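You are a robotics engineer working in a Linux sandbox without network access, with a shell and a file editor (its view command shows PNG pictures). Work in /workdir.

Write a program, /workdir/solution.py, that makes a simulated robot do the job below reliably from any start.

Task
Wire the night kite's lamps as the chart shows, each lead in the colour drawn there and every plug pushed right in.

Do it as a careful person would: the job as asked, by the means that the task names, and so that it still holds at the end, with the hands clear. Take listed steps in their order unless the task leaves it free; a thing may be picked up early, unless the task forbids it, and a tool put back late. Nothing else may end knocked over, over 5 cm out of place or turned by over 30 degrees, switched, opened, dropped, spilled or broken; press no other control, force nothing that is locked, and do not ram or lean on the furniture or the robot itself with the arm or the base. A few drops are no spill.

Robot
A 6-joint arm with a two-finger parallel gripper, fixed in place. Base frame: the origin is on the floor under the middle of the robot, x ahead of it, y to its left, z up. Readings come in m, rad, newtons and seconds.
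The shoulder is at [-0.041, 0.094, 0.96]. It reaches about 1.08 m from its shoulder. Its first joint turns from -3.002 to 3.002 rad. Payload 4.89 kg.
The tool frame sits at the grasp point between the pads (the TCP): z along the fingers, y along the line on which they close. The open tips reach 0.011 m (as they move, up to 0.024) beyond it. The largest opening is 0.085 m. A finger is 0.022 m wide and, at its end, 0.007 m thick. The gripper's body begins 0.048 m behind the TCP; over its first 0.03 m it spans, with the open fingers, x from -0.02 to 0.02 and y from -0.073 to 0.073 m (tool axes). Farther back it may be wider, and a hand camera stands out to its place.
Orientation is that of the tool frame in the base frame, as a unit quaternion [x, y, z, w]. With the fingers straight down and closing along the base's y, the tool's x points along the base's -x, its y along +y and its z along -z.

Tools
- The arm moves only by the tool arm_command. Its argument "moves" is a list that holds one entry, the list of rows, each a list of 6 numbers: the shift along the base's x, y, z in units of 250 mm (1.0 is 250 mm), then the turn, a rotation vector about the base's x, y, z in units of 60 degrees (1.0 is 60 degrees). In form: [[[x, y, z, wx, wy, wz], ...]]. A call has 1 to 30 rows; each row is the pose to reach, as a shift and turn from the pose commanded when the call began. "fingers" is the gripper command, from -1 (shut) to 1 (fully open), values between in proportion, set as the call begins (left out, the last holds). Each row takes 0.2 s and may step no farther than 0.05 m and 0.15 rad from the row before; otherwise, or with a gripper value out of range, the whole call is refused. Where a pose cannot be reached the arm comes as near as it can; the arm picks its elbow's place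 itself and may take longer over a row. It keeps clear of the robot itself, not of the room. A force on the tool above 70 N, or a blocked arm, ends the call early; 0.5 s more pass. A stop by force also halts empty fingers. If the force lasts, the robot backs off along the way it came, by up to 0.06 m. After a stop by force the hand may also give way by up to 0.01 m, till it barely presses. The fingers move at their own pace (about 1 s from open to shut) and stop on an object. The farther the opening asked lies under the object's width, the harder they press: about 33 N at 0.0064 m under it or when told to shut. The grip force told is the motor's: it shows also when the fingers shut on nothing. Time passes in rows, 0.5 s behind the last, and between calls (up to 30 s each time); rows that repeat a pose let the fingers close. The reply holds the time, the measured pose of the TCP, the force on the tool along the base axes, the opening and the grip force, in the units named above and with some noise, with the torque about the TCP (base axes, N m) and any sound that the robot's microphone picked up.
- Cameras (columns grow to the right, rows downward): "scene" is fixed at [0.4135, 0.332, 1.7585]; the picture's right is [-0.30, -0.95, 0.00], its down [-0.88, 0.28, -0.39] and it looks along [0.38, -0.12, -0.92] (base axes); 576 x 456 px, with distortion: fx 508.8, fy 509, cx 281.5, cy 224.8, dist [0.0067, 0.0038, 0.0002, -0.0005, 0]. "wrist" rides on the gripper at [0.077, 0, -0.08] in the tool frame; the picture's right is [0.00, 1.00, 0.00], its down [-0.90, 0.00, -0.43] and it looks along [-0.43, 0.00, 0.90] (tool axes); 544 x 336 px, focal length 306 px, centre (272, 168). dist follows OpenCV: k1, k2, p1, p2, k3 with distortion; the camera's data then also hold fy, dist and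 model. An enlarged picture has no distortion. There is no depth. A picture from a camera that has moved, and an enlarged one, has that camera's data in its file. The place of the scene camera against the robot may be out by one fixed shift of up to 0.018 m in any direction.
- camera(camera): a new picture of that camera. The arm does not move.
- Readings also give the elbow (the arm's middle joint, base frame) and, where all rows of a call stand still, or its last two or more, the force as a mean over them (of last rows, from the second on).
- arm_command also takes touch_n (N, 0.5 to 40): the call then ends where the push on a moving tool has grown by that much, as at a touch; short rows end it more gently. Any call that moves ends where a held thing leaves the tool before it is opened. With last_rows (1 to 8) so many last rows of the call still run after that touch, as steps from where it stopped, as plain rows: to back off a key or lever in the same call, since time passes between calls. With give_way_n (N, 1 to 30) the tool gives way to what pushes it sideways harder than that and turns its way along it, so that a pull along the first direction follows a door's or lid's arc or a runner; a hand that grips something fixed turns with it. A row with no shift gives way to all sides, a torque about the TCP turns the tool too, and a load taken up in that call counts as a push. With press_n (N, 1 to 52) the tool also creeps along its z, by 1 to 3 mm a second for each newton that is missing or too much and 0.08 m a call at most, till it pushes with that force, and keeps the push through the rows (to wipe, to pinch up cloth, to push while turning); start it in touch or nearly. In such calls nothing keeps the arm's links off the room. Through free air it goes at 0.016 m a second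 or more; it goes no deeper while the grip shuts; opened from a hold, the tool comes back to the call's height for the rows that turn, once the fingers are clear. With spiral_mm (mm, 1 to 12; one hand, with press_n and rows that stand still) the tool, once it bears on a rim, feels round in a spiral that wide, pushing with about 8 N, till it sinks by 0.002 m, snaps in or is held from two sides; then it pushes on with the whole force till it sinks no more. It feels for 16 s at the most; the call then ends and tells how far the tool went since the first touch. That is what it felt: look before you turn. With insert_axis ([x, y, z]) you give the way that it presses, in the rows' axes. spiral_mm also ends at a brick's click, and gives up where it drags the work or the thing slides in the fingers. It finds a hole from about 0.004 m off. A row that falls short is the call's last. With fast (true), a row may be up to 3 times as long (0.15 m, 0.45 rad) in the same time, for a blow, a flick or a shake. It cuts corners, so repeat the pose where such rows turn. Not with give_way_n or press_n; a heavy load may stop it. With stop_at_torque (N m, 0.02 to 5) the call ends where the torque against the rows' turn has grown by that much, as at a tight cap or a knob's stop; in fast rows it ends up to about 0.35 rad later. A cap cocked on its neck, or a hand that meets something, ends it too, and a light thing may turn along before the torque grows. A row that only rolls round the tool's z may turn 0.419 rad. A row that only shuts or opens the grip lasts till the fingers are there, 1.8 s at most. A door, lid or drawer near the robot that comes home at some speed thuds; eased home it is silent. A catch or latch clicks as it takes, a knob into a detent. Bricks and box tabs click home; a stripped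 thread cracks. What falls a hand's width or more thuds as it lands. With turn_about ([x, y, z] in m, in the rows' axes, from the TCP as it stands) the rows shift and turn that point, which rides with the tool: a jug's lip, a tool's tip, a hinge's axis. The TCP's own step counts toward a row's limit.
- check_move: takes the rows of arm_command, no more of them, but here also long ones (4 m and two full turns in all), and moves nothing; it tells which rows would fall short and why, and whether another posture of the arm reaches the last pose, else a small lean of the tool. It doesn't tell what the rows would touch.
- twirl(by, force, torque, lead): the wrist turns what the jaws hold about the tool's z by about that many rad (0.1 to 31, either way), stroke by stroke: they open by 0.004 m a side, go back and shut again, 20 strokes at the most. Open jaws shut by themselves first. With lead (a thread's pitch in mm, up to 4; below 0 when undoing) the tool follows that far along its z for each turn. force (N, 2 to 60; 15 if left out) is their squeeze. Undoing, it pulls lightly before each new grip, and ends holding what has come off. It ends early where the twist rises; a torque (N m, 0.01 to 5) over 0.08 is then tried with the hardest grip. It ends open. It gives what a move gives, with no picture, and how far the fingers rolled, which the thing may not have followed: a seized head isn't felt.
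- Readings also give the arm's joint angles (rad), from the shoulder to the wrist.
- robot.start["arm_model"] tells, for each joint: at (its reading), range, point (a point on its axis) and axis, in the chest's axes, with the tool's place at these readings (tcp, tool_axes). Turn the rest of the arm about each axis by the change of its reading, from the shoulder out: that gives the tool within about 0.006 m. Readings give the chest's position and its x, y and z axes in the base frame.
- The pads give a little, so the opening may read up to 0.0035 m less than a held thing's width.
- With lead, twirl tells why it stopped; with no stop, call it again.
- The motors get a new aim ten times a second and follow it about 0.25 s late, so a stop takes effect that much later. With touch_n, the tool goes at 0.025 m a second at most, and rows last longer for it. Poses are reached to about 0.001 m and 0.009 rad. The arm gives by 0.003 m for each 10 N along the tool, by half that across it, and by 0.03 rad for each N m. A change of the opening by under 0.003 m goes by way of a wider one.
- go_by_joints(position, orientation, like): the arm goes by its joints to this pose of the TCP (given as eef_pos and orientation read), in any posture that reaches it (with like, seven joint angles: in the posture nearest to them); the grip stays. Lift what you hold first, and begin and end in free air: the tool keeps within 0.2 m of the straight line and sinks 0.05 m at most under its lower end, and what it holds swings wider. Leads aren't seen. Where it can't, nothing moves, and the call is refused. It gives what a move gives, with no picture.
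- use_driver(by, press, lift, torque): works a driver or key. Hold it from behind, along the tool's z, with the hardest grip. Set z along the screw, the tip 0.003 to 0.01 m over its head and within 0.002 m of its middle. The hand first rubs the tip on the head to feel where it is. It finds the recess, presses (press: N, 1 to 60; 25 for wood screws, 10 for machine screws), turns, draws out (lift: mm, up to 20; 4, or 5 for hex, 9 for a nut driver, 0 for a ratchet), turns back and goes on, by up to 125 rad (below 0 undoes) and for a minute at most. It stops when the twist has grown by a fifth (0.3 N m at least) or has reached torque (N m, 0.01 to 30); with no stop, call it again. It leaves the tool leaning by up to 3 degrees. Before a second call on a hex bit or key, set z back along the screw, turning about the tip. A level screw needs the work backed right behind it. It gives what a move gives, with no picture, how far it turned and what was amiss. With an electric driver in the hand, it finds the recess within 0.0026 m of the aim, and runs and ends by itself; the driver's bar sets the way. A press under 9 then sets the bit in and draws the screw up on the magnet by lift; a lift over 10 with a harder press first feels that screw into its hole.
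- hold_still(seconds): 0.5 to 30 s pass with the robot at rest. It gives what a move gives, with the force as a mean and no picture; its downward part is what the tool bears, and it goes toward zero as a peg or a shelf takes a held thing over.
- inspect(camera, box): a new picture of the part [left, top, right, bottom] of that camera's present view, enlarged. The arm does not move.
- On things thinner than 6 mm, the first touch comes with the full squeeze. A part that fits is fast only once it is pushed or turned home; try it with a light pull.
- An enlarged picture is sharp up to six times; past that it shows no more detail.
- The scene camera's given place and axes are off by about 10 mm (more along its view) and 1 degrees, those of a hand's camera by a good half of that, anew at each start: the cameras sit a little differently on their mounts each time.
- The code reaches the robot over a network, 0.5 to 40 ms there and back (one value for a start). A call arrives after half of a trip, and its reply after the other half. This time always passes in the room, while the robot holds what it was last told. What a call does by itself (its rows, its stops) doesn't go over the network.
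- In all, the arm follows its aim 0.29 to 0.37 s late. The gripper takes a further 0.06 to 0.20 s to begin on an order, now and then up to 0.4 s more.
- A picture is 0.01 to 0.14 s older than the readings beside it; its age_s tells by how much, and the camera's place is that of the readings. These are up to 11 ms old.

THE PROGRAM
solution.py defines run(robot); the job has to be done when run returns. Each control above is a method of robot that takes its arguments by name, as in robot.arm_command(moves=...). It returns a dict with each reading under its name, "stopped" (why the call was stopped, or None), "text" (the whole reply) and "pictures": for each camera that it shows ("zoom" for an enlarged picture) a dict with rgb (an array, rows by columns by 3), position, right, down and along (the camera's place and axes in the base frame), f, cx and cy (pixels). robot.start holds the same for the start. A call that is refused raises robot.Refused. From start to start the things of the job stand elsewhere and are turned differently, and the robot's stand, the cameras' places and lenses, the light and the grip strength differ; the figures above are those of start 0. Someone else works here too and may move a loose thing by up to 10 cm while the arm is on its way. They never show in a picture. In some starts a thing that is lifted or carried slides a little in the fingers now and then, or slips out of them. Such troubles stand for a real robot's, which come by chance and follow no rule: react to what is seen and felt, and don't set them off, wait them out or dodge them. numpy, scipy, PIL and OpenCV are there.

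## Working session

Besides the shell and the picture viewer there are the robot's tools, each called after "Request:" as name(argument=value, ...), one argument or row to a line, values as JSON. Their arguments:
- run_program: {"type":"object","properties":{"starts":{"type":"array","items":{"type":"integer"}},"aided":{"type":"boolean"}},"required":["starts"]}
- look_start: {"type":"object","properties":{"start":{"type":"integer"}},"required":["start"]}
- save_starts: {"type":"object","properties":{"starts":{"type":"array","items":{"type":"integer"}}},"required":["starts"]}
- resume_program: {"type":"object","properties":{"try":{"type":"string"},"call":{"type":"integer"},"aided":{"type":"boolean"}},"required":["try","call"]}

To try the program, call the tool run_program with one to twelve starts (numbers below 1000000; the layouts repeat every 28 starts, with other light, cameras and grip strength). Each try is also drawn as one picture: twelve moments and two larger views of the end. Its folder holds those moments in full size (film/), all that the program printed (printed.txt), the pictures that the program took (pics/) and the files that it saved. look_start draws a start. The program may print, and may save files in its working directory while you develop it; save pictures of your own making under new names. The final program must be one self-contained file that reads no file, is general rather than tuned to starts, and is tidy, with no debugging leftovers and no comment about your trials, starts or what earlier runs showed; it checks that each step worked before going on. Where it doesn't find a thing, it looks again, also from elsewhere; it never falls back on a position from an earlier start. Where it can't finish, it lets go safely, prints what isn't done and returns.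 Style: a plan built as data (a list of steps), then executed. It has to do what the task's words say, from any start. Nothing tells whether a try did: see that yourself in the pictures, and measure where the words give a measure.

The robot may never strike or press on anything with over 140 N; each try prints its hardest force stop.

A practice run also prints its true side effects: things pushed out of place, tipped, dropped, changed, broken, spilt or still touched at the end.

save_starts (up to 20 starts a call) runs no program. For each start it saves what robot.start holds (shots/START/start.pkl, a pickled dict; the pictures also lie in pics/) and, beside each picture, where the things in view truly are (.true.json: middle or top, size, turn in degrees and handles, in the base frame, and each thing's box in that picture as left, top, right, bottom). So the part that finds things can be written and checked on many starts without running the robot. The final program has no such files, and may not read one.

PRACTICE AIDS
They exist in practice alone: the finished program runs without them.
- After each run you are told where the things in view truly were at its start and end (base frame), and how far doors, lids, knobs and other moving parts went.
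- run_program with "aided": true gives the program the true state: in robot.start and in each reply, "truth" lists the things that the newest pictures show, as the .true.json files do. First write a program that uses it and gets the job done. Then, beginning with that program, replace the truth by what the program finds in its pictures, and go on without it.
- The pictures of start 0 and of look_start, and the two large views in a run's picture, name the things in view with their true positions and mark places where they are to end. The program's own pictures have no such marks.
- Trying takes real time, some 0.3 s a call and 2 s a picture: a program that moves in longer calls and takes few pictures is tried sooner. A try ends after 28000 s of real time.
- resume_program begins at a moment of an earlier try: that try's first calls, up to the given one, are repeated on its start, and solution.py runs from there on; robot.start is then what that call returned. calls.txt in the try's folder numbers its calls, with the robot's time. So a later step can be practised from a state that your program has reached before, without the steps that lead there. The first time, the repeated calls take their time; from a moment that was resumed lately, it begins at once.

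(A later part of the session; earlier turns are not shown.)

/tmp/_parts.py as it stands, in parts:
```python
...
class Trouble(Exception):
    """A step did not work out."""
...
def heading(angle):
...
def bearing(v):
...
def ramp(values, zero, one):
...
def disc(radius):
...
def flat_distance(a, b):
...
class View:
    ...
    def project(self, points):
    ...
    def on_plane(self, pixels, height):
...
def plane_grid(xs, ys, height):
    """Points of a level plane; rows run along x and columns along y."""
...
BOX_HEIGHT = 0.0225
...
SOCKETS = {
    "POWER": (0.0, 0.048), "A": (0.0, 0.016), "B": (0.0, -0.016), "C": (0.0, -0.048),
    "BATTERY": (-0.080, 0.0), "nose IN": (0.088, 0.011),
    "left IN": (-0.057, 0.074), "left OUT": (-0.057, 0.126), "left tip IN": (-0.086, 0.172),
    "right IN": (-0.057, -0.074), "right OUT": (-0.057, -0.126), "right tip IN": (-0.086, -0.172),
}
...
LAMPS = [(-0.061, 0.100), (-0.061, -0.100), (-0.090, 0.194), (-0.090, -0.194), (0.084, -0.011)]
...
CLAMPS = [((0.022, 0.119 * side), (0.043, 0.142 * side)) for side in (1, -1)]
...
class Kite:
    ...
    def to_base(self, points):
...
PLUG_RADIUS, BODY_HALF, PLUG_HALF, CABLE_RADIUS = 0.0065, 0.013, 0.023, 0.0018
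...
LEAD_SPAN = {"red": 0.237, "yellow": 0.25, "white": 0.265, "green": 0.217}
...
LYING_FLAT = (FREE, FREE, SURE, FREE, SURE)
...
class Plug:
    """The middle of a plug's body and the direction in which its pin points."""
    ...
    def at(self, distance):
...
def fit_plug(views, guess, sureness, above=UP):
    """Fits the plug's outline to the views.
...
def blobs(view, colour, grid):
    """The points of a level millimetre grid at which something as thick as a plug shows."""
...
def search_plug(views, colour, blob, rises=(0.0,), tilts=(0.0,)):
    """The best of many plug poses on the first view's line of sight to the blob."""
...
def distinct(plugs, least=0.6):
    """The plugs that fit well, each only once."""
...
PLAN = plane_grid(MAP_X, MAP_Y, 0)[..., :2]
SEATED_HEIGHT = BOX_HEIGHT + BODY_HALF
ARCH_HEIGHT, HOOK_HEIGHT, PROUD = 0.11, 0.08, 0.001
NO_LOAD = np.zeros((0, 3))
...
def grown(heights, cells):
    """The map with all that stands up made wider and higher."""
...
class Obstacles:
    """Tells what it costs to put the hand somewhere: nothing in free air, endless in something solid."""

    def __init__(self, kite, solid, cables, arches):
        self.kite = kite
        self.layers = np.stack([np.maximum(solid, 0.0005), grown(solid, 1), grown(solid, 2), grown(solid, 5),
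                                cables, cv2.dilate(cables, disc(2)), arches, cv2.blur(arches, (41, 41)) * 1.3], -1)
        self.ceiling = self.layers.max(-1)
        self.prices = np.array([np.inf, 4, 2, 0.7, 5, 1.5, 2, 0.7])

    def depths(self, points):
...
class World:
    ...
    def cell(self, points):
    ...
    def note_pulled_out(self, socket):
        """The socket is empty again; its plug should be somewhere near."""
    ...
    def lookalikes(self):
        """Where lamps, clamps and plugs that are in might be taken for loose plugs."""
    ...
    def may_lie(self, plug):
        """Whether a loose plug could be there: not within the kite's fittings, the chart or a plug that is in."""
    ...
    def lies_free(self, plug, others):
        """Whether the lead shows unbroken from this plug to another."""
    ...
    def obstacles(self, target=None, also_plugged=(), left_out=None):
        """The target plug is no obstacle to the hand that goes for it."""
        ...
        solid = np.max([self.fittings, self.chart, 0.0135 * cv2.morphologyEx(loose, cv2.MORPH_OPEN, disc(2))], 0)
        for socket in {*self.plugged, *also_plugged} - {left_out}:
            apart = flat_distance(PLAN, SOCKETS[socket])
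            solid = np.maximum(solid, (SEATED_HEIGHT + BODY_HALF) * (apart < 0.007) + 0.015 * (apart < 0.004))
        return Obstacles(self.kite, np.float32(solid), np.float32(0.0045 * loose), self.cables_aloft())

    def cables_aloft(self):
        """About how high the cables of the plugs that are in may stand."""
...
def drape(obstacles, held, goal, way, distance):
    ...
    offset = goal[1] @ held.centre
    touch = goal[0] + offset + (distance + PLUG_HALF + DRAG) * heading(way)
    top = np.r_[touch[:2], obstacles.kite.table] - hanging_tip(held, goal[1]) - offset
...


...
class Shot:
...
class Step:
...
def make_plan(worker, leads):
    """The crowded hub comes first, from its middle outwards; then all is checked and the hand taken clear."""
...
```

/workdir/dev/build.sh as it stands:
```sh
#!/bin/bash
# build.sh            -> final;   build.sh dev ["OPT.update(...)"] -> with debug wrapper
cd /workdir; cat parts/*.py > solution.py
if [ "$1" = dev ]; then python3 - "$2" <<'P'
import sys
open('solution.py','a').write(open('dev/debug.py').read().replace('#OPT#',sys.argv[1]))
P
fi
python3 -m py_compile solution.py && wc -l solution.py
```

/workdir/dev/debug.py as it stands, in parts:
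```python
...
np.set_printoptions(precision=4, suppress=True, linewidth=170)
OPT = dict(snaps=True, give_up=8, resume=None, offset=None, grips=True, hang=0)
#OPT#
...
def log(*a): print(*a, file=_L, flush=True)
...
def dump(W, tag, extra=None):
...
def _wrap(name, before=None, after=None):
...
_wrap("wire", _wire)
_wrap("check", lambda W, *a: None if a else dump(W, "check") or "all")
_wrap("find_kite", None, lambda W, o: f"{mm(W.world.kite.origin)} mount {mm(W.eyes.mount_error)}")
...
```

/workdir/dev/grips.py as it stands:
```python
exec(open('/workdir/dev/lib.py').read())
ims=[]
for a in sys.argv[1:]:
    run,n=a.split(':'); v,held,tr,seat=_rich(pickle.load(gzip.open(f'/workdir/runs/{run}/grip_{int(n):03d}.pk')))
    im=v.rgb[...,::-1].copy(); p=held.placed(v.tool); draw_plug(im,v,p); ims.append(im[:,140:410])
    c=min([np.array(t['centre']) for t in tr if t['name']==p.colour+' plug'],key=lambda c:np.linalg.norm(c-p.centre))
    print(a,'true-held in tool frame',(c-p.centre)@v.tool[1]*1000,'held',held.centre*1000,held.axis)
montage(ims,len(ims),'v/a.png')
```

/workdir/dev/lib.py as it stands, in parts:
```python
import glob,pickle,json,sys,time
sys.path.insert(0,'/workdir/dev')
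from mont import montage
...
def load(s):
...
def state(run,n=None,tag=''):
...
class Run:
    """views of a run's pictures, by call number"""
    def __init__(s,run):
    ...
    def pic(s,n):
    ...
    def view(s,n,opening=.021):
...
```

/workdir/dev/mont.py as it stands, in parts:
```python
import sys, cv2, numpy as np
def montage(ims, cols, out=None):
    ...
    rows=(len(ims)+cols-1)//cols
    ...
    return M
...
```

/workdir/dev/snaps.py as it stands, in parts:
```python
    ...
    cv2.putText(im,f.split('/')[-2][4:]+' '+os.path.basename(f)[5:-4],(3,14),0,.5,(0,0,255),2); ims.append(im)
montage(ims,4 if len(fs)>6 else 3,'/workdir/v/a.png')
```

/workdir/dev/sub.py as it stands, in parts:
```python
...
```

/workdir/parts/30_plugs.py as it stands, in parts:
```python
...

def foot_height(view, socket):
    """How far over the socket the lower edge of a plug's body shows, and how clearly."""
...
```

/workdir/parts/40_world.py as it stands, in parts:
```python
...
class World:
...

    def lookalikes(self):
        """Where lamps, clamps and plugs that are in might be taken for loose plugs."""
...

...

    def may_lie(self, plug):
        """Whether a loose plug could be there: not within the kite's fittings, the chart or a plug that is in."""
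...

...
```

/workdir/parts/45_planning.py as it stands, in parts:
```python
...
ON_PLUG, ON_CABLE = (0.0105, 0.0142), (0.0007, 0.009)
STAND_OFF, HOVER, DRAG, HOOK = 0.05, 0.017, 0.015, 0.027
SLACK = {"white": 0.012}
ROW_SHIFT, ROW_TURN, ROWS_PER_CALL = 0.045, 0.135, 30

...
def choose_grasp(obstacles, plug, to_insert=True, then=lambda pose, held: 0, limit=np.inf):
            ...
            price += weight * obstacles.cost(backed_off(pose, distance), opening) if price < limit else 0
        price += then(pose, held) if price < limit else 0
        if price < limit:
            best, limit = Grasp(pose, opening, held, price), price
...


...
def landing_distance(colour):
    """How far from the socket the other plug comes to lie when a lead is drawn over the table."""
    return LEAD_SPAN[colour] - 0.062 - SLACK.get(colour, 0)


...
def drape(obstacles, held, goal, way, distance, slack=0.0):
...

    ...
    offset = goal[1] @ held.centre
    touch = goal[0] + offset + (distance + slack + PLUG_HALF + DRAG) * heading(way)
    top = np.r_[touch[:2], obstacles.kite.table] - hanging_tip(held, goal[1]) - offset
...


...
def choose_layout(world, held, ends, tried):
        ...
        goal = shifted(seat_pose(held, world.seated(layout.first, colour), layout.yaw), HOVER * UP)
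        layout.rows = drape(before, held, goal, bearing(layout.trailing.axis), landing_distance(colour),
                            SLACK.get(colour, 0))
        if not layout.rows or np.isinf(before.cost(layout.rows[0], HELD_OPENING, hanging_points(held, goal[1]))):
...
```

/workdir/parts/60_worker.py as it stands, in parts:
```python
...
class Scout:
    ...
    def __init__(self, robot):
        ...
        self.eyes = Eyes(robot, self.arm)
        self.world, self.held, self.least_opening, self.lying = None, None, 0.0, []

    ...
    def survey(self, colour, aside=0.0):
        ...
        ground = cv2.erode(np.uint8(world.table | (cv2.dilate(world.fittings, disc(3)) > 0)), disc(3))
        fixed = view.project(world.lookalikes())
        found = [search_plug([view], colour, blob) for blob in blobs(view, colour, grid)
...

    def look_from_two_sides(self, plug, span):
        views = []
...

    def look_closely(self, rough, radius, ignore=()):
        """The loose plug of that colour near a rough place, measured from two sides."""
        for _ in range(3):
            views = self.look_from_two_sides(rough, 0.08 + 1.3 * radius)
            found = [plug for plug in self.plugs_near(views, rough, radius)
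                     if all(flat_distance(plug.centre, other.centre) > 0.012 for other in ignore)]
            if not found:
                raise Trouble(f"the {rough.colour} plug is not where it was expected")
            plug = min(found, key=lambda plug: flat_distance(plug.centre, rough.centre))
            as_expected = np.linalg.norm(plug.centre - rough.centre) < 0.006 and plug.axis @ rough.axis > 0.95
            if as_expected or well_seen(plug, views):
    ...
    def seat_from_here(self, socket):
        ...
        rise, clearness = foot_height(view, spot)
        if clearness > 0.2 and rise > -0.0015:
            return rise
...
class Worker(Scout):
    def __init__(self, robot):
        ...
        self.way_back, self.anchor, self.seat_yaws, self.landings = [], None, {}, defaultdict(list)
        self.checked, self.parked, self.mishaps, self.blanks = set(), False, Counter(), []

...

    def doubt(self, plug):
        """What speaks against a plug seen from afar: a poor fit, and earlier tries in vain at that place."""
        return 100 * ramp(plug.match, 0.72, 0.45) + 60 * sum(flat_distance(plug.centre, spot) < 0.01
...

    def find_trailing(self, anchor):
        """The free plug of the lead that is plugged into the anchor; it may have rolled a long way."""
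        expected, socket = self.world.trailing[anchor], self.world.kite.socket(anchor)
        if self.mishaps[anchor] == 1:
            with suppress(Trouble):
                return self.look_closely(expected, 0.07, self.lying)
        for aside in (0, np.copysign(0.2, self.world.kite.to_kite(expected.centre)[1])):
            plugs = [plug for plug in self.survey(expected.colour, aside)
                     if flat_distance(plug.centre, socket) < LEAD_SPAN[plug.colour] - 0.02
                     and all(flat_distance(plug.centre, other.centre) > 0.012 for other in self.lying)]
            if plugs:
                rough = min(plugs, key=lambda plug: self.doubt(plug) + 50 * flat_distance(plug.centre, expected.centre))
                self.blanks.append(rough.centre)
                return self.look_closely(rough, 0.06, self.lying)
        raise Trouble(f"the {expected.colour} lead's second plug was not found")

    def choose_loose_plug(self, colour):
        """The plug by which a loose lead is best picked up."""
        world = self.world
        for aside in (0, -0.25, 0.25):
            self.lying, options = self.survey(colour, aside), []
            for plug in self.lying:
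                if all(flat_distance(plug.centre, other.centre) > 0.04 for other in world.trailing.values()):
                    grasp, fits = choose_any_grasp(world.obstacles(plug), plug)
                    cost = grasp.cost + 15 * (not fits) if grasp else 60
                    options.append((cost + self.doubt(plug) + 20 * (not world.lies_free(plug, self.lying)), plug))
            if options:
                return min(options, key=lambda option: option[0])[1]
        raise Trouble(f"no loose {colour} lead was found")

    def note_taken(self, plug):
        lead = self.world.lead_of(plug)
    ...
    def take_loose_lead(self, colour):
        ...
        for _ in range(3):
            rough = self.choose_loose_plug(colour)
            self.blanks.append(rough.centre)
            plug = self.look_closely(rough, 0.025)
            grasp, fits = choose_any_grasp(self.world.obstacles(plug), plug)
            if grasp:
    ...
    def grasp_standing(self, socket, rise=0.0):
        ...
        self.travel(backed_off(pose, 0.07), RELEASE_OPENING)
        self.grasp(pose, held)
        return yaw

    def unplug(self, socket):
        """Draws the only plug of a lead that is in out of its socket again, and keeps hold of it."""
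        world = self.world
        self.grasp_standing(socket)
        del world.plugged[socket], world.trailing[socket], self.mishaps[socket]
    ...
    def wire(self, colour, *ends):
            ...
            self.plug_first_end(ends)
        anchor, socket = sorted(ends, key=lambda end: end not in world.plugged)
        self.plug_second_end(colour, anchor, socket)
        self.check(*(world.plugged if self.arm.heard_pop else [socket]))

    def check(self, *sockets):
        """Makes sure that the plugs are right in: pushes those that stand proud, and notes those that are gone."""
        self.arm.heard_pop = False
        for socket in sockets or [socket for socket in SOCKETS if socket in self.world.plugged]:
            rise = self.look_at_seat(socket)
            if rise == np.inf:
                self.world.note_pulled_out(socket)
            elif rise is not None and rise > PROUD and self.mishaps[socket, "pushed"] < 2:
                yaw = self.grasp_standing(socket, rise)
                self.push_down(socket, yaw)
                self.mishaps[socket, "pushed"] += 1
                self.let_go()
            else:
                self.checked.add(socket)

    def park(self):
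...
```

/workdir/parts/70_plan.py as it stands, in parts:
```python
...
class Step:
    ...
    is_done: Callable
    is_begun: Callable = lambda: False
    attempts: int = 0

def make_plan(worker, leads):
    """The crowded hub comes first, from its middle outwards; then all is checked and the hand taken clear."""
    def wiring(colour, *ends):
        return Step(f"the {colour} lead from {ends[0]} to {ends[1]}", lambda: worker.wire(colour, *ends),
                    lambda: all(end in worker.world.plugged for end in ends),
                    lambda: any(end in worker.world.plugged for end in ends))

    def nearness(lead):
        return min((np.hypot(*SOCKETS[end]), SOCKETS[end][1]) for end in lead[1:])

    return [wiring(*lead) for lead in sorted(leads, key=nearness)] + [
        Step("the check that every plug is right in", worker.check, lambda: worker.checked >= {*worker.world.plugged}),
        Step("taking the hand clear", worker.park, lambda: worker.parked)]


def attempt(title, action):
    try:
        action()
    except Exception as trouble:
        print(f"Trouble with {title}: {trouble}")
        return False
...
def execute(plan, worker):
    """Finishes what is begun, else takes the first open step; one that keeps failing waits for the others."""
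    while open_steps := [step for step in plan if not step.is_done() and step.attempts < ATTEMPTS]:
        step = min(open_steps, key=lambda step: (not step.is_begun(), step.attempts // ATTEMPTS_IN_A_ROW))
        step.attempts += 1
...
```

```bash
cd /workdir && awk '/#1[2-9][0-9]|#3[0-9][0-9]|layout/' runs/021_start10/log.txt | cut -c1-140 | grep -v "look_at_seat\|in hand" | head -60; ls runs/021_start10/snap*|sed 's/.*snap_//' | tr '\n' ' '; sed -n 155,163p runs/021_start10/calls.txt | tr '\n' ' '
```

```text
   layout B yaw-50 way-82 cost4.4
   layout A yaw-10 way30 cost8.2
   layout nose IN yaw90 way98 cost14.5
   #121 plug_first_end -> landed [3.2 -10.0 0.4]
   #125 look_closely -> yellow [73.0 201.2 6.5] az88 el0 m0.90 err [-0.2 -0.7 -0.4] moved along [2.6] aside [-9.7] daz-9
   #130 pick -> phi45 yaw-92 open25 cost8.7 w0.0131 grip37.8
   #134 push_home -> C yaw10 off [0.2 -0.3 0.1]
#138 t317 r385 wire ('red', 'POWER', 'BATTERY')
   #143 survey -> r[110.9 -191.9] r[151.0 -179.3]
   #147 look_closely -> red [110.9 -191.2 6.5] az107 el0 m0.88 err [0.3 -0.0 0.6] moved along [0.7] aside [-0.2] daz0
   #152 pick -> phi40 yaw-73 open25 cost0.0 w0.0129 grip37.6
   layout POWER yaw90 way82 cost11.4
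   #158 push_home -> POWER yaw90 off [0.2 -0.2 0.0]
      #160 heard=pop None F=[-0.3, 0.5, 0.8] w=0.0213 
   #161 plug_first_end -> landed [3.9 5.4 0.4]
   #165 look_closely -> red [18.8 226.3 6.5] az96 el0 m0.90 err [0.5 0.2 -0.4] moved along [4.2] aside [4.9] daz13
   #170 pick -> phi45 yaw-84 open25 cost3.2 w0.013 grip37.9
   #174 push_home -> BATTERY yaw0 off [-0.1 0.2 -0.2]
#182 t415 r519 grasp_standing ('A', np.float64(0.01280000000000001))
!! #186 grasp_standing: the grasp missed: the fingers shut to 0.1 mm
#187 t422 r525 recover held=False anchor=None w=0.0001
#190 t426 r529 wire ('green', 'right OUT', 'right tip IN')
   #195 survey -> g[-50.6 -212.9] g[-11.8 -229.0] g[120.0 186.1] g[160.1 197.8]
   #199 look_closely -> green [-11.5 -228.1 6.5] az67 el0 m0.93 err [-0.0 -0.2 0.6] moved along [1.0] aside [0.1] daz0
   layout right OUT yaw20 way-38 cost7.2
   layout left OUT yaw-20 way38 cost8.8
#308 t666 r821 wire ('white', 'A', 'left IN')
   #312 look_closely -> white [49.4 -1.9 12.0] az43 el-1 m0.73 err [0.4 0.1 1.1] moved along [49.4] aside [-17.8] daz43
!! #318 pick: the grasp missed: the fingers shut to 1.7 mm
#319 t691 r851 recover held=False anchor=None w=0.0017
#322 t696 r860 wire ('white', 'A', 'left IN')
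   #327 survey -> w[-98.2 -180.1] w[47.6 9.0] w[-97.2 -192.9]
   #331 look_closely -> white [47.3 8.8 11.4] az47 el1 m0.74 err [0.4 -0.2 0.5] moved along [-0.4] aside [0.0] daz2
!! #337 pick: the grasp missed: the fingers shut to 10.2 mm
#338 t729 r893 recover held=False anchor=None w=0.0102
#341 t734 r904 wire ('white', 'A', 'left IN')
   #346 survey -> w[-98.3 -180.0] w[39.9 11.5] w[-97.2 -191.7]
   #350 look_closely -> white [45.3 16.0 11.8] az46 el2 m0.76 err [0.4 -0.0 0.9] moved along [-7.0] aside [0.6] daz-178
   #356 pick -> phi49 yaw-144 open24 cost33.3 w0.0129 grip37.4
!! #359 plug_second_end: the lead slipped in the fingers
#360 t785 r982 recover held=True anchor=left IN w=0.0017
#360 t785 r982 put_back 
#366 t808 r1023 wire ('white', 'A', 'left IN')
#366 t808 r1023 unplug left IN
#366 t808 r1023 grasp_standing ('left IN',)
      #371 heard=pop None F=[0.0, -0.9, -0.1] w=0.0127 
   layout A yaw90 way82 cost21.0
      #378 heard=None row 10 touch F=[-2.2, -1.9, 2.1] w=0.0127 
      #379 heard=snap stopped in row 3: it sank and bears again, or is held from two sides; the commanded pose i F=[-0.7, 1.5, 1.8] w=0.0127
   #379 push_home -> A yaw90 off [-0.2 -0.5 -0.8]
   #382 plug_first_end -> landed [-71.5 -3.4 9.4]
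!! #386 look_closely: the white plug is not where it was expected
   #392 survey -> w[-98.4 -179.9]
!! #396 look_closely: the white plug is not where it was expected
#397 t896 r1141 recover held=False anchor=None w=0.0244
040_letgo.jpg 057_letgo.jpg 081_letgo.jpg 098_letgo.jpg 121_letgo.jpg 137_letgo.jpg 161_letgo.jpg 177_letgo.jpg 187_trouble.jpg 190_letgo.jpg 214_letgo.jpg 234_letgo.jpg 261_letgo.jpg 281_letgo.jpg 319_trouble.jpg 322_letgo.jpg 338_trouble.jpg 341_letgo.jpg 360_trouble.jpg 366_letgo.jpg 382_letgo.jpg 387_trouble.jpg 397_trouble.jpg 400_letgo.jpg 410_trouble.jpg 413_letgo.jpg 423_trouble.jpg 426_letgo.jpg 427_end.jpg 155 360.9 s arm_command 156 366.8 s arm_command 157 366.8 s inspect 158 369.9 s arm_command 159 371.1 s arm_command 160 373.9 s arm_command 161 373.9 s inspect 162 377.7 s arm_command 163 377.7 s inspect 
```

```bash
cd /workdir && cat > dev/crop.py <<'E'
import sys,cv2,glob; sys.path.insert(0,'/workdir/dev')
from mont import montage
# crop.py RUN n n n ... : central crops of snaps (or g<n> for grips / p<n> for wrist picture of call n)
exec(open('/workdir/dev/lib.py').read())
ims=[]; run=None
for a in sys.argv[1:]:
    if 'start' in a: run=a; R=None; continue
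    if a[0]=='p':
        R=R or Run(run); im=cv2.resize(R.pic(int(a[1:]))['rgb'][...,::-1],(440,272),interpolation=cv2.INTER_AREA)
    else:
        f=glob.glob(f'/workdir/runs/{run}/snap_{int(a):03d}_*')[0]; im=cv2.imread(f)
        im=cv2.resize(im[140:340,125:450],(440,272),interpolation=cv2.INTER_CUBIC) if 'trouble' in f else im[95:367,70:510]
    im=im.copy(); cv2.putText(im,a,(4,16),0,.55,(255,0,255),2); ims.append(im)
montage(ims,min(3,len(ims)),'/workdir/v/a.png')
E
python3 dev/crop.py 021_start10 137 p157 161 177 281 382
```

```text
(no output)
```

View /workdir/v/a.png

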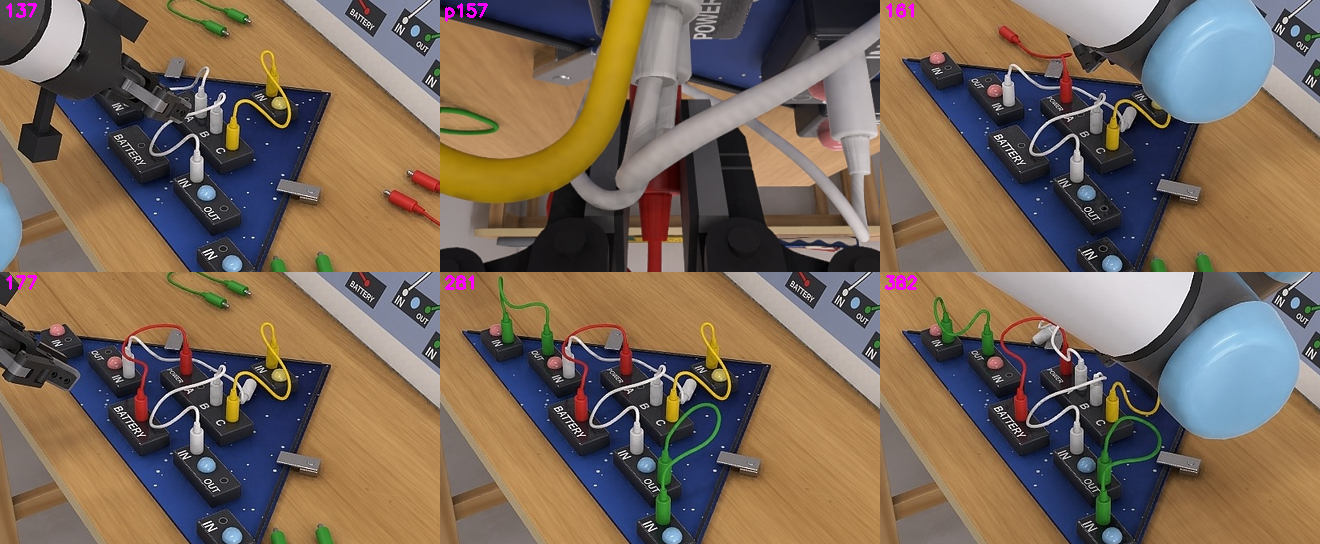

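```bash
cd /workdir && grep -h -A12 "wire ('yellow" runs/021_start12/log.txt | cut -c1-130 | grep "layout\|landed\|look_cl\|survey\|!!" | head -14; grep -h -A9 "wire ('green', 'left" runs/021_start12/log.txt | cut -c1-130 | grep "layout\|landed\|look_cl\|survey\|!!"; grep -B3 "#148 look" runs/021_start7/log.txt | cut -c1-100; python3 dev/crop.py 021_start12 p152 156 p329 021_start7 p175 179 021_start12 351
```

```text
   #103 survey -> y[-61.0 272.4] y[-102.7 270.4]
   #107 look_closely -> yellow [-103.0 268.7 6.5] az-87 el0 m0.91 err [-0.1 -0.3 0.5] moved along [1.7] aside [-0.4] daz0
   layout nose IN yaw-80 way-82 cost12.8
   #121 plug_first_end -> landed [10.5 -31.0 5.5]
!! #125 look_closely: the yellow plug is not where it was expected
   #131 survey -> y[33.0 -179.6]
   #135 look_closely -> yellow [6.7 -173.4 25.4] az-128 el-20 m0.88 err [7.5 -9.5 13.4] moved along [10.8] aside [-24.7] daz-1
!! #137 pick: the yellow plug is not as it was seen before
   #146 survey -> y[-0.2 -151.2]
   #150 look_closely -> yellow [-0.3 -151.2 8.8] az-134 el-10 m0.89 err [0.5 -0.3 -0.2] moved along [0.1] aside [0.0] daz2
!! #155 pick: the grasp missed: the fingers shut to 16.1 mm
   #164 survey -> y[-0.4 -150.4]
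   #168 look_closely -> yellow [-0.5 -150.5 8.6] az-131 el-11 m0.89 err [0.3 0.4 -0.4] moved along [0.2] aside [0.0] daz2
!! #173 pick: the grasp missed: the fingers shut to 15.8 mm
   #295 survey -> g[64.6 191.4] g[23.2 198.0]
   #299 look_closely -> green [22.6 196.6 6.5] az-99 el0 m0.91 err ? moved along [1.4] aside [-0.4] daz-0
   layout left OUT yaw-10 way60 cost10.5
   #313 plug_first_end -> landed [-373.6 -125.2 28.5]
!! #317 look_closely: the green plug is not where it was expected
   #323 survey -> g[-5.7 155.9] g[10.4 105.7]
   #341 survey -> g[-16.3 182.6]
   #345 look_closely -> green [-16.7 182.8 6.5] az81 el-0 m0.83 err ? moved along [0.1] aside [0.4] daz-1
!! #350 pick: the fingers met something on their way to a lead
   #359 survey -> g[-16.6 182.0]
   #363 look_closely -> green [-16.8 181.2 8.0] az64 el-6 m0.91 err ? moved along [-0.8] aside [-0.1] daz0
   #140 in hand err [0.6 -0.9 -0.9]
   #141 push_home -> nose IN yaw-80 off [0.4 -0.2 -0.6]
   #144 plug_first_end -> landed [10.0 -33.0 5.9]
!! #148 look_closely: the yellow plug is not where it was expected
```

View /workdir/v/a.png

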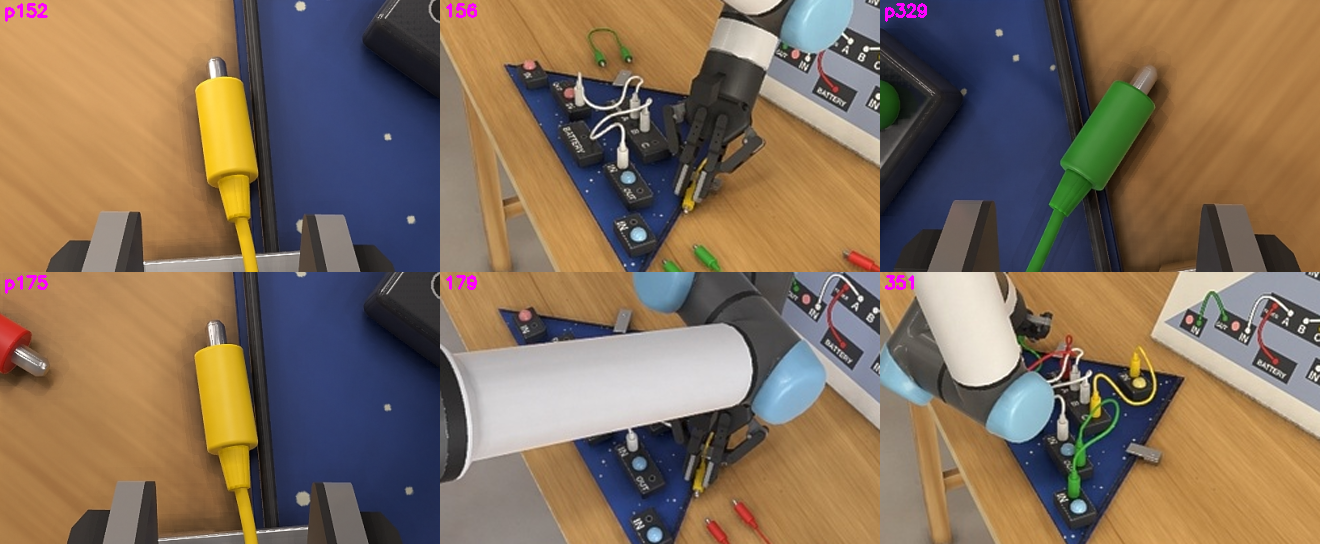

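```bash
cd /workdir && grep -B7 "#170 heard" runs/021_start3/log.txt | cut -c1-120; grep -B6 "#252 heard" runs/021_start7/log.txt | cut -c1-120; python3 dev/grips.py 021_start3:168 021_start7:250 021_start7:282 021_start3:103 021_start5:275; cp v/a.png v/b.png; python3 dev/crop.py 021_start3 171 021_start7 253; python3 dev/mont.py v/a.png 1 v/b.png v/a.png
```

```text
#140 t342 r398 put_aside 
   #151 survey -> y[-154.7 128.2]
   #155 look_closely -> yellow [-153.3 128.4 6.5] az-34 el0 m0.88 err [0.7 0.3 -0.7] moved along [1.0] aside [1.0] daz1
   #161 pick -> phi40 yaw146 open25 cost0.0 w0.0127 grip28.7
   layout nose IN yaw-80 way-75 cost8.9
   #168 in hand err [0.8 -3.7 -0.5]
      #169 heard=None row 14 touch F=[-0.2, 0.9, 1.3] w=0.0127 
      #170 heard=None stopped in row 3: it sank and bears again, or is held from two sides; the commanded pose i F=[0.0,
   #235 survey -> r[21.1 -217.9] r[-20.6 -222.4]
   #239 look_closely -> red [21.9 -217.0 6.5] az96 el0 m0.89 err [0.1 -0.2 0.0] moved along [0.9] aside [-0.8] daz0
   #244 pick -> phi40 yaw-84 open25 cost0.7 w0.0128 grip41.6
   layout POWER yaw90 way82 cost11.4
   #250 in hand err [-0.2 0.2 -1.0]
      #251 heard=None row 11 touch F=[0.7, 1.1, 1.9] w=0.0128 
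      #252 heard=None None F=[-10.1, -3.0, 8.7] w=0.0128 [0.0011, 0.0059, -0.0026]
021_start3:168 true-held in tool frame [ 2.6024 -0.172  -2.7989] held [-4.208  -0.     25.2276] [0.6409 0.     0.7676]
021_start7:250 true-held in tool frame [-0.445  -0.1211 -0.8857] held [-2.9818 -0.     25.7783] [ 0.6428 -0.      0.766 ]
021_start7:282 true-held in tool frame [ 2.0705  0.4231 -0.9925] held [-3.514  -0.     24.6721] [ 0.7067 -0.      0.7075]
021_start3:103 true-held in tool frame [ 0.1051 -0.1055 -0.9021] held [-3.8484  0.     25.5541] [0.6432 0.     0.7657]
021_start5:275 true-held in tool frame [ -54.893  -235.5962   69.8911] held [-3.8015  0.     25.5936] [0.6452 0.     0.764 ]
```

View /workdir/v/a.png

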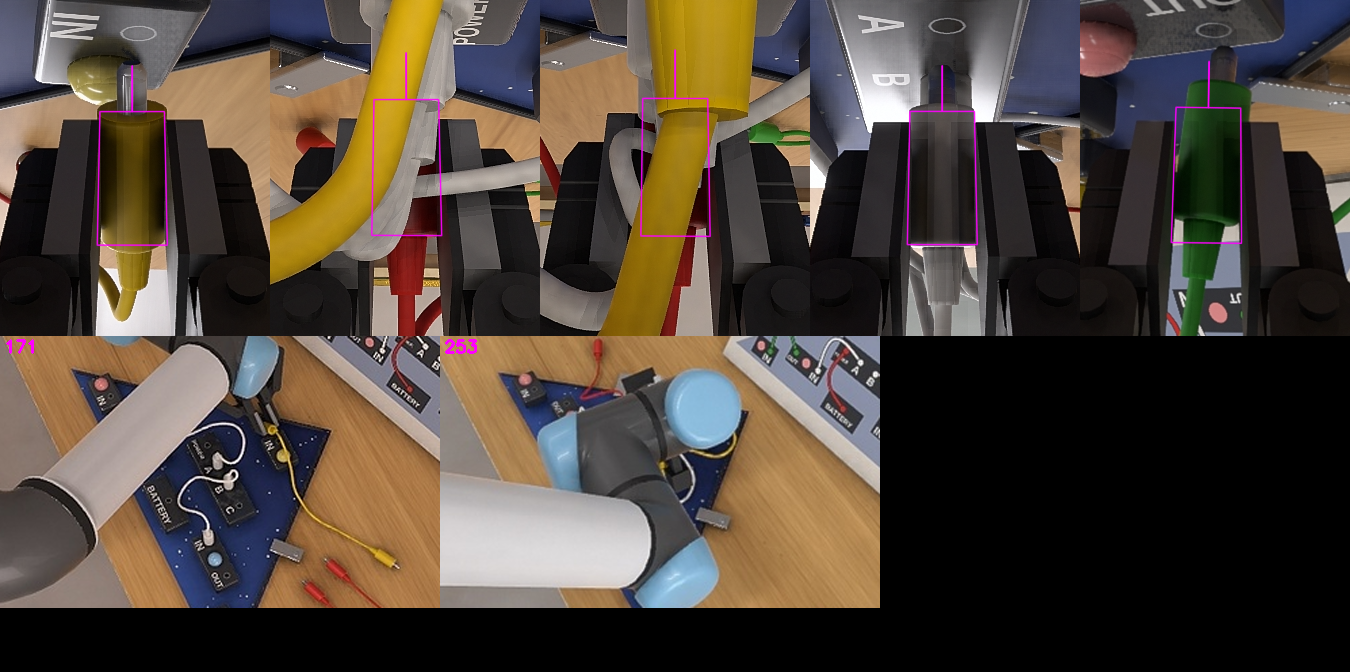

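```bash
cd /workdir && python3 - <<'E'
exec(open('/workdir/dev/sub.py').read())
sub('40','''    def __init__(self, kite, solid, cables, arches):
        self.kite = kite
        self.layers = np.stack([np.maximum(solid, 0.0005), grown(solid, 1), grown(solid, 2), grown(solid, 5),
                                cables, cv2.dilate(cables, disc(2)), arches, cv2.blur(arches, (41, 41)) * 1.3], -1)
        self.ceiling = self.layers.max(-1)
        self.prices = np.array([np.inf, 4, 2, 0.7, 5, 1.5, 2, 0.7])
''','''    def __init__(self, kite, solid, cables, arches, hooks):
        prices, layers = zip((np.inf, np.maximum(solid, 0.0005)), (4, grown(solid, 1)), (2, grown(solid, 2)),
                             (0.7, grown(solid, 5)), (5, cables), (1.5, cv2.dilate(cables, disc(2))),
                             (2, arches), (0.7, cv2.blur(arches, (41, 41)) * 1.3), (3, hooks), (8, 0.8 * hooks))
        self.kite, self.prices, self.layers = kite, np.array(prices), np.stack(layers, -1)
        self.ceiling = self.layers.max(-1)
''')
sub('40','''        for socket in {*self.plugged, *also_plugged} - {left_out}:
            apart = flat_distance(PLAN, SOCKETS[socket])
            solid = np.maximum(solid, (SEATED_HEIGHT + BODY_HALF) * (apart < 0.007) + 0.015 * (apart < 0.004))
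        return Obstacles(self.kite, np.float32(solid), np.float32(0.0045 * loose), self.cables_aloft())
''','''        apart = np.full(solid.shape, np.inf)
        for socket in {*self.plugged, *also_plugged} - {left_out}:
            apart = np.minimum(apart, flat_distance(PLAN, SOCKETS[socket]))
        solid = np.maximum(solid, (SEATED_HEIGHT + BODY_HALF) * (apart < 0.007) + 0.015 * (apart < 0.004))
        hooks = HOOK_HEIGHT * (apart < 0.009)
        return Obstacles(self.kite, *np.float32([solid, 0.0045 * loose, self.cables_aloft(), hooks]))
''')
sub('40','ARCH_HEIGHT, HOOK_HEIGHT, PROUD = 0.11, 0.08, 0.001','ARCH_HEIGHT, HOOK_HEIGHT, PROUD = 0.11, 0.085, 0.001')
sub('45','''        price += then(pose, held) if price < limit else 0
''','''        price += obstacles.cost(pose, HELD_OPENING) / 4 if price < limit else 0
        price += then(pose, held) if price < limit else 0
''')
sub('45','''STAND_OFF, HOVER, DRAG, HOOK = 0.05, 0.017, 0.015, 0.027
SLACK = {"white": 0.012}
''','''STAND_OFF, HOVER, DRAG, SLACK, HOOK = 0.05, 0.017, 0.02, 0.012, 0.027
''')
sub('45','LEAD_SPAN[colour] - 0.062 - SLACK.get(colour, 0)','LEAD_SPAN[colour] - 0.067')
sub('45','(distance + slack + PLUG_HALF + DRAG)','(distance + PLUG_HALF + DRAG)')
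sub('45','''landing_distance(colour),
                            SLACK.get(colour, 0))''','landing_distance(colour), SLACK)')
E
cat > dev/e4.py <<'E'
exec(open('/workdir/dev/lib.py').read())
from itertools import combinations,permutations
leads={'B':('white','B','right IN'),'A':('white','A','left IN'),'Y':('yellow','C','nose IN'),'R':('red','POWER','BATTERY')}
run=sys.argv[1]
st=state(run,None,'check'); W=st['worker']['world']; W.trailing={}
for c in W.loose: W.loose[c][:]=False
res={}
for k in range(4):
  for done in combinations('BAYR',k):
    W.plugged={e:leads[d][0] for d in done for e in leads[d][1:]}; W.arches={leads[d][1:] for d in done}
    for n in set('BAYR')-set(done):
        L=choose_layout(W,usual_grasp(Plug(leads[n][0],np.zeros(3),heading(0)))[1],leads[n][1:],[])
        res[frozenset(done),n]=(L.cost,f"{L.first}/{np.degrees(L.yaw):.0f}/{np.degrees(bearing(L.trailing.axis)):.0f}:{L.cost:.0f}") if L else (99,'none')
out=sorted((sum(res[frozenset(o[:i]),o[i]][0] for i in range(4)),''.join(o),[res[frozenset(o[:i]),o[i]][1] for i in range(4)]) for o in permutations('BAYR'))
print(run,W.kite.origin)
for t,o,d in out[:4]+[x for x in out if x[1] in('BAYR','RABY')]: print(f"  {t:.0f} {o}",*d,sep=' | ')
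pickle.dump(out,open(f'/tmp/ord_{run}.pk','wb'))
E
(for r in 021_start8 020_start28; do python3 dev/e4.py $r; done > /tmp/o1 2>&1 & for r in 021_start4 020_start1; do python3 dev/e4.py $r; done > /tmp/o2 2>&1; wait); cat /tmp/o1 /tmp/o2; python3 -c "
import pickle,glob,collections
t=collections.Counter()
for f in glob.glob('/tmp/ord_*'):
    for c,o,d in pickle.load(open(f,'rb')): t[o]+=c/4
print([(o,round(c)) for o,c in t.most_common()[::-1]])"
```

```text
021_start8 [0.5808 0.1802 0.74  ]
  29 BRAY | B/-50/-82:3 | POWER/0/45:4 | A/0/30:13 | nose IN/-90/-90:9
  31 RABY | POWER/50/82:4 | A/70/38:9 | B/80/38:8 | nose IN/-90/-90:9
  31 RAYB | POWER/50/82:4 | A/70/38:9 | nose IN/-90/-82:3 | B/0/-53:14
  32 AYRB | A/50/82:3 | nose IN/-80/-82:3 | POWER/90/68:12 | B/0/-53:14
  31 RABY | POWER/50/82:4 | A/70/38:9 | B/80/38:8 | nose IN/-90/-90:9
  35 BAYR | B/-50/-82:3 | A/-100/-53:8 | nose IN/-80/-82:9 | POWER/90/68:15
020_start28 [0.781  0.3299 0.7401]
  32 RAYB | POWER/50/82:4 | A/70/45:9 | nose IN/80/90:5 | B/0/-53:14
  32 BYRA | B/-50/-82:3 | nose IN/-60/-82:9 | POWER/0/53:5 | A/0/53:16
  33 YRAB | nose IN/-40/-75:3 | POWER/20/53:4 | A/20/53:12 | B/0/-53:14
  33 AYRB | A/50/82:3 | nose IN/80/90:4 | POWER/90/68:12 | B/0/-53:14
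  34 RABY | POWER/50/82:4 | A/70/45:9 | B/80/53:9 | nose IN/-60/-82:12
  38 BAYR | B/-50/-82:3 | A/0/53:9 | nose IN/-60/-82:11 | POWER/90/68:15
021_start4 [0.7309 0.2302 0.7401]
  31 BRAY | B/-50/-82:3 | POWER/0/45:4 | A/90/75:14 | nose IN/-90/-82:9
  31 RAYB | POWER/50/82:4 | A/70/53:10 | nose IN/-90/-82:3 | B/0/-53:14
  32 RABY | POWER/50/82:4 | A/70/53:10 | B/80/53:9 | nose IN/-90/-82:9
  32 AYRB | A/50/82:3 | nose IN/-80/-82:3 | POWER/90/68:12 | B/0/-53:14
  32 RABY | POWER/50/82:4 | A/70/53:10 | B/80/53:9 | nose IN/-90/-82:9
  36 BAYR | B/-50/-82:3 | A/0/53:9 | nose IN/-80/-82:9 | POWER/90/68:15
020_start1 [0.581  0.3799 0.7402]
  31 RAYB | POWER/50/82:4 | A/70/45:9 | nose IN/-90/-82:3 | B/0/-53:14
  31 RABY | POWER/50/82:4 | A/70/45:9 | B/80/45:9 | nose IN/-90/-82:9
  31 BRAY | B/-50/-82:3 | POWER/0/60:6 | A/0/38:13 | nose IN/-90/-82:9
  32 AYRB | A/50/82:3 | nose IN/-80/-82:3 | POWER/90/68:12 | B/0/-53:14
  31 RABY | POWER/50/82:4 | A/70/45:9 | B/80/45:9 | nose IN/-90/-82:9
  35 BAYR | B/-50/-82:3 | A/-100/-53:8 | nose IN/-80/-82:9 | POWER/90/68:15
[('RAYB', 31), ('BRAY', 31), ('RABY', 32), ('AYRB', 33), ('BYRA', 33), ('ARYB', 33), ('YRAB', 33), ('BRYA', 34), ('RYAB', 34), ('YBRA', 34), ('ARBY', 34), ('AYBR', 34), ('YARB', 34), ('YRBA', 35), ('RBAY', 35), ('RYBA', 35), ('ABYR', 35), ('BAYR', 36), ('YABR', 36), ('ABRY', 36), ('BYAR', 36), ('BARY', 37), ('RBYA', 37), ('YBAR', 37)]
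```

```bash
cd /workdir && cat >> dev/lib.py <<'E'
def wide(R,n):
    ps=[R.pic(k) for k in range(n-3,n+1)]
    return R.e.view(Shot({**ps[0],'rgb':np.vstack([np.hstack([p['rgb'] for p in r]) for r in (ps[:2],ps[2:])])},*R.meta[n-3]))
E
cat > dev/e5.py <<'E'
exec(open('/workdir/dev/lib.py').read())
out={}
for run in ('021_start10','021_start7','021_start12','020_start2','021_start3','021_start9'):
    R=Run(run); cur=None
    for l in R.log.splitlines():
        m=re.search(r"wire \('(\w+)",l); cur=m[1] if m else cur
        m=re.search(r'#(\d+) survey',l)
        if not m: continue
        n=int(m[1]); W=state(run,n+60)['worker']['world']; W.plugged=state(run,n)['worker']['world'].plugged; kite=W.kite; view=wide(R,n)
        grid = kite.to_base(plane_grid(np.arange(-0.25, 0.5, 0.001), np.arange(-0.66, 0.66, 0.001), PLUG_RADIUS))
        fixed=view.project(W.lookalikes())
        for b in blobs(view,cur,grid):
            d=np.linalg.norm(fixed-view.project(b),axis=1)
            if d.min()<=11:
                p=search_plug([view],cur,b)
                if p.match>.4:
                    q=fit_plug([view],p,LYING_FLAT); k=d.argmin(); out.setdefault((cur,'lamp' if k<5 else 'clamp' if k<11 else 'plug'),[]).append((round(q.match,2),run[9:],n))
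for k,v in out.items(): print(k,len(v),[(float(a),b,c) for a,b,c in sorted(v)[::-1][:7]])
E
timeout 560 python3 dev/e5.py
```

```text
('white', 'clamp') 70 [(0.77, '3', 64), (0.77, '3', 22), (0.77, '3', 22), (0.77, '2', 145), (0.77, '2', 145), (0.77, '2', 127), (0.77, '2', 127)]
('white', 'plug') 43 [(0.65, '10', 418), (0.64, '10', 405), (0.62, '10', 392), (0.61, '2', 150), (0.6, '10', 327), (0.58, '2', 145), (0.58, '2', 127)]
('green', 'plug') 27 [(0.66, '9', 272), (0.66, '9', 251), (0.58, '7', 356), (0.58, '10', 242), (0.57, '9', 272), (0.57, '9', 251), (0.57, '3', 330)]
('yellow', 'plug') 6 [(0.62, '7', 169), (0.61, '7', 187), (0.61, '7', 154), (0.56, '12', 131), (0.53, '12', 164), (0.5, '12', 146)]
('white', 'lamp') 5 [(0.71, '9', 62), (0.7, '9', 85), (0.7, '9', 22), (0.69, '2', 82), (0.69, '2', 62)]
```

```bash
cd /workdir && python3 - <<'E'
exec(open('/workdir/dev/sub.py').read())
sub('40','(apart < 0.009)\n        return Obst','(apart < 0.012)\n        return Obst')
sub('40','0.11, 0.085, 0.001','0.11, 0.085, 0.0017')
between('40','    def lookalikes(self):','    def may_lie(','''    def has_lookalike(self, view, point):
        """Whether a label, a lamp, a clamp or a plug that is in shows at the point, and might pass for a loose plug."""
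        lamps = [(*lamp, BOX_HEIGHT + 0.004) for lamp in LAMPS]
        clamps = [(*spot, 0.012) for clamp in CLAMPS for spot in np.linspace(*clamp, 3)]
        fixed = self.kite.to_base(lamps + clamps + [(*SOCKETS[socket], SEATED_HEIGHT) for socket in self.plugged])
        pixel = view.project(point)
        return (np.linalg.norm(view.project(fixed) - pixel, axis=1).min() < 11
                or self.fittings[self.cell(view.on_plane(pixel, self.kite.table + BOX_HEIGHT))] > 0.02)

    def may_trail(self, anchor, plug):
        """Whether a cable from the socket would reach to the plug."""
        return flat_distance(plug.at(-PLUG_HALF), self.kite.socket(anchor)) < LEAD_SPAN[plug.colour] - 0.04

''')
between('60','        fixed = view.project(world.lookalikes())','    def look_from_two_sides','''        found = [search_plug([view], colour, blob) for blob in blobs(view, colour, grid) if ground[world.cell(blob)]]
        found = [fit_plug([view], plug, LYING_FLAT) for plug in found if plug.match > 0.4]
        for plug in found:
            plug.match -= 0.25 * world.has_lookalike(view, plug.centre)
        return distinct(found, least=0.42)

    def doubt(self, plug):
        """What speaks against a plug seen from afar: a poor fit, and earlier tries at that place."""
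        tries = sum(flat_distance(plug.centre, spot) < 0.01 for spot in self.tried_spots)
        return 100 * ramp(plug.match, 0.72, 0.45) + 45 * tries

    def search(self, colour, wanted):
        """Surveys the table from one place after another, till a wanted plug shows clearly."""
        found = []
        for aside in (0, -0.25, 0.25):
            found += filter(wanted, self.survey(colour, aside))
            if any(self.doubt(plug) < 50 for plug in found):
                break
        if not found:
            raise Trouble(f"no loose {colour} plug was found")
        return distinct(found, least=0)

''')
sub('60','''    def look_closely(self, rough, radius, ignore=()):
        """The loose plug of that colour near a rough place, measured from two sides."""
        for _ in range(3):
            views = self.look_from_two_sides(rough, 0.08 + 1.3 * radius)
            found = [plug for plug in self.plugs_near(views, rough, radius)
                     if all(flat_distance(plug.centre, other.centre) > 0.012 for other in ignore)]
''','''    def look_closely(self, rough, radius, wanted=lambda plug: True):
        """The loose plug of that colour near a rough place, measured from two sides."""
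        self.tried_spots.append(rough.centre)
        for _ in range(3):
            views = self.look_from_two_sides(rough, min(0.08 + 1.3 * radius, 0.17))
            found = list(filter(wanted, self.plugs_near(views, rough, radius)))
''')
sub('60','''            plug = min(found, key=lambda plug: flat_distance(plug.centre, rough.centre))
            as_exp''','''            plug = min(found, key=lambda plug: flat_distance(plug.centre, rough.centre) - 0.01 * plug.axis @ rough.axis)
            as_exp''')
sub('60',"self.world, self.held, self.least_opening, self.lying = None, None, 0.0, []","self.world, self.held, self.least_opening, self.tried_spots = None, None, 0.0, []")
sub('60',"self.checked, self.parked, self.mishaps, self.blanks = set(), False, Counter(), []","self.checked, self.parked, self.mishaps, self.lying = set(), False, Counter(), []")
sub('60',"        if clearness > 0.2 and rise > -0.0015:","        if clearness > 0.2 and -0.002 < rise < PLUG_HALF - BODY_HALF:")
between('60','''    def doubt(self, plug):
        """What speaks against a plug seen from afar: a poor fit, and earlier tries in vain''','    def note_taken','''    def find_trailing(self, anchor):
        """The free plug of the lead that is plugged into the anchor; it may have rolled a long way."""
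        expected = self.world.trailing[anchor]

        def wanted(plug):
            return self.world.may_trail(anchor, plug) and not lies_among(plug, self.lying, 0.012)

        if self.mishaps[anchor] == 1:
            with suppress(Trouble):
                return self.look_closely(expected, 0.1, wanted)
        rough = min(self.search(expected.colour, wanted),
                    key=lambda plug: self.doubt(plug) + 50 * flat_distance(plug.centre, expected.centre))
        return self.look_closely(rough, 0.06, wanted)

    def choose_loose_plug(self, colour):
        """The plug by which a loose lead is best picked up."""
        world = self.world
        plugs = self.search(colour, lambda plug: not lies_among(plug, world.trailing.values(), 0.04))
        self.lying, best, limit = [plug for plug in plugs if plug.match > 0.6], None, np.inf
        for plug in plugs:
            cost = self.doubt(plug) + 20 * (not world.lies_free(plug, plugs))
            if cost < limit:
                grasp, fits = choose_any_grasp(world.obstacles(plug), plug)
                cost += grasp.cost + 15 * (not fits) if grasp else 50
            if cost < limit:
                best, limit = plug, cost
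        return best

''')
sub('30','def foot_height(','''def lies_among(plug, others, distance):
    return any(flat_distance(plug.centre, other.centre) < distance for other in others)


def foot_height(''')
sub('60',"        self.blanks.append(rough.centre)\n        self.look_from_two_sides","        self.tried_spots.append(rough.centre)\n        self.look_from_two_sides")
sub('60','''            rough = self.choose_loose_plug(colour)
            self.blanks.append(rough.centre)
            plug = self.look_closely(rough, 0.025)
''','''            plug = self.look_closely(self.choose_loose_plug(colour), 0.025)
''')
sub('60','''        self.grasp(pose, held)
        return yaw
''','''        try:
            self.grasp(pose, held)
        finally:
            if self.arm.opening < ON_CABLE[0]:
                self.world.note_pulled_out(socket)
        return yaw
''')
sub('60','''        anchor, socket = sorted(ends, key=lambda end: end not in world.plugged)
        self.plug_second_end(colour, anchor, socket)
        self.check(*(world.plugged if self.arm.heard_pop else [socket]))

    def check(self, *sockets):
        """Makes sure that the plugs are right in: pushes those that stand proud, and notes those that are gone."""
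        self.arm.heard_pop = False
        for socket in sockets or [socket for socket in SOCKETS if socket in self.world.plugged]:
            rise = self.look_at_seat(socket)
            if rise == np.inf:
                self.world.note_pulled_out(socket)
            elif rise is not None and rise > PROUD and self.mishaps[socket, "pushed"] < 2:
                yaw = self.grasp_standing(socket, rise)
                self.push_down(socket, yaw)
                self.mishaps[socket, "pushed"] += 1
                self.let_go()
            else:
                self.checked.add(socket)
''','''        if not self.arm.heard_pop:
            anchor, socket = sorted(ends, key=lambda end: end not in world.plugged)
            self.plug_second_end(colour, anchor, socket)
            self.check(socket)

    def check(self, socket):
        """Makes sure that a plug is right in: pushes it if it stands proud, and notes if it is gone."""
        rise = self.look_at_seat(socket)
        if rise == np.inf:
            self.world.note_pulled_out(socket)
        elif rise is not None and rise > PROUD and self.mishaps[socket, "pushed"] < 2:
            self.mishaps[socket, "pushed"] += 1
            self.push_down(socket, self.grasp_standing(socket, rise))
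            self.let_go()
        else:
            self.checked.add(socket)

    def check_all(self):
        for socket in [socket for socket in SOCKETS if socket in self.world.plugged]:
            self.check(socket)
        self.arm.heard_pop = False
''')
between('70','def make_plan','def attempt','''def make_plan(worker, leads):
    """The hub is filled from left to right, so that the hand can lean over the sockets that are still free."""
    world = worker.world

    def wiring(colour, *ends):
        return Step(f"the {colour} lead from {ends[0]} to {ends[1]}", lambda: worker.wire(colour, *ends),
                    is_done=lambda: all(end in world.plugged for end in ends),
                    is_urgent=lambda: any(end in world.plugged for end in ends))

    def place_in_line(lead):
        return min((abs(SOCKETS[end][0]), -SOCKETS[end][1]) for end in lead[1:])

    return [Step("the check after a plug was heard to pop", worker.check_all, lambda: not worker.arm.heard_pop,
                 is_urgent=lambda: True),
            *[wiring(*lead) for lead in sorted(leads, key=place_in_line)],
            Step("the check that every plug is right in", worker.check_all, lambda: worker.checked >= {*world.plugged}),
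            Step("taking the hand clear", worker.park, lambda: worker.parked)]


''')
sub('70','    is_begun: Callable','    is_urgent: Callable')
sub('70','not step.is_begun()','not step.is_urgent()')
sub('70','Finishes what is begun, else takes the first open step;','Takes the first open step, urgent ones before others;')
D='dev/debug.py'
sub(D,'''_wrap("check", lambda W, *a: None if a else dump(W, "check") or "all")''','''_wrap("check"); _wrap("check_all", lambda W: dump(W, "check") or "all"); _wrap("search")''')
sub(D,"give_up=8","give_up=14")
E
dev/build.sh dev
```

```text
1944 solution.py
```

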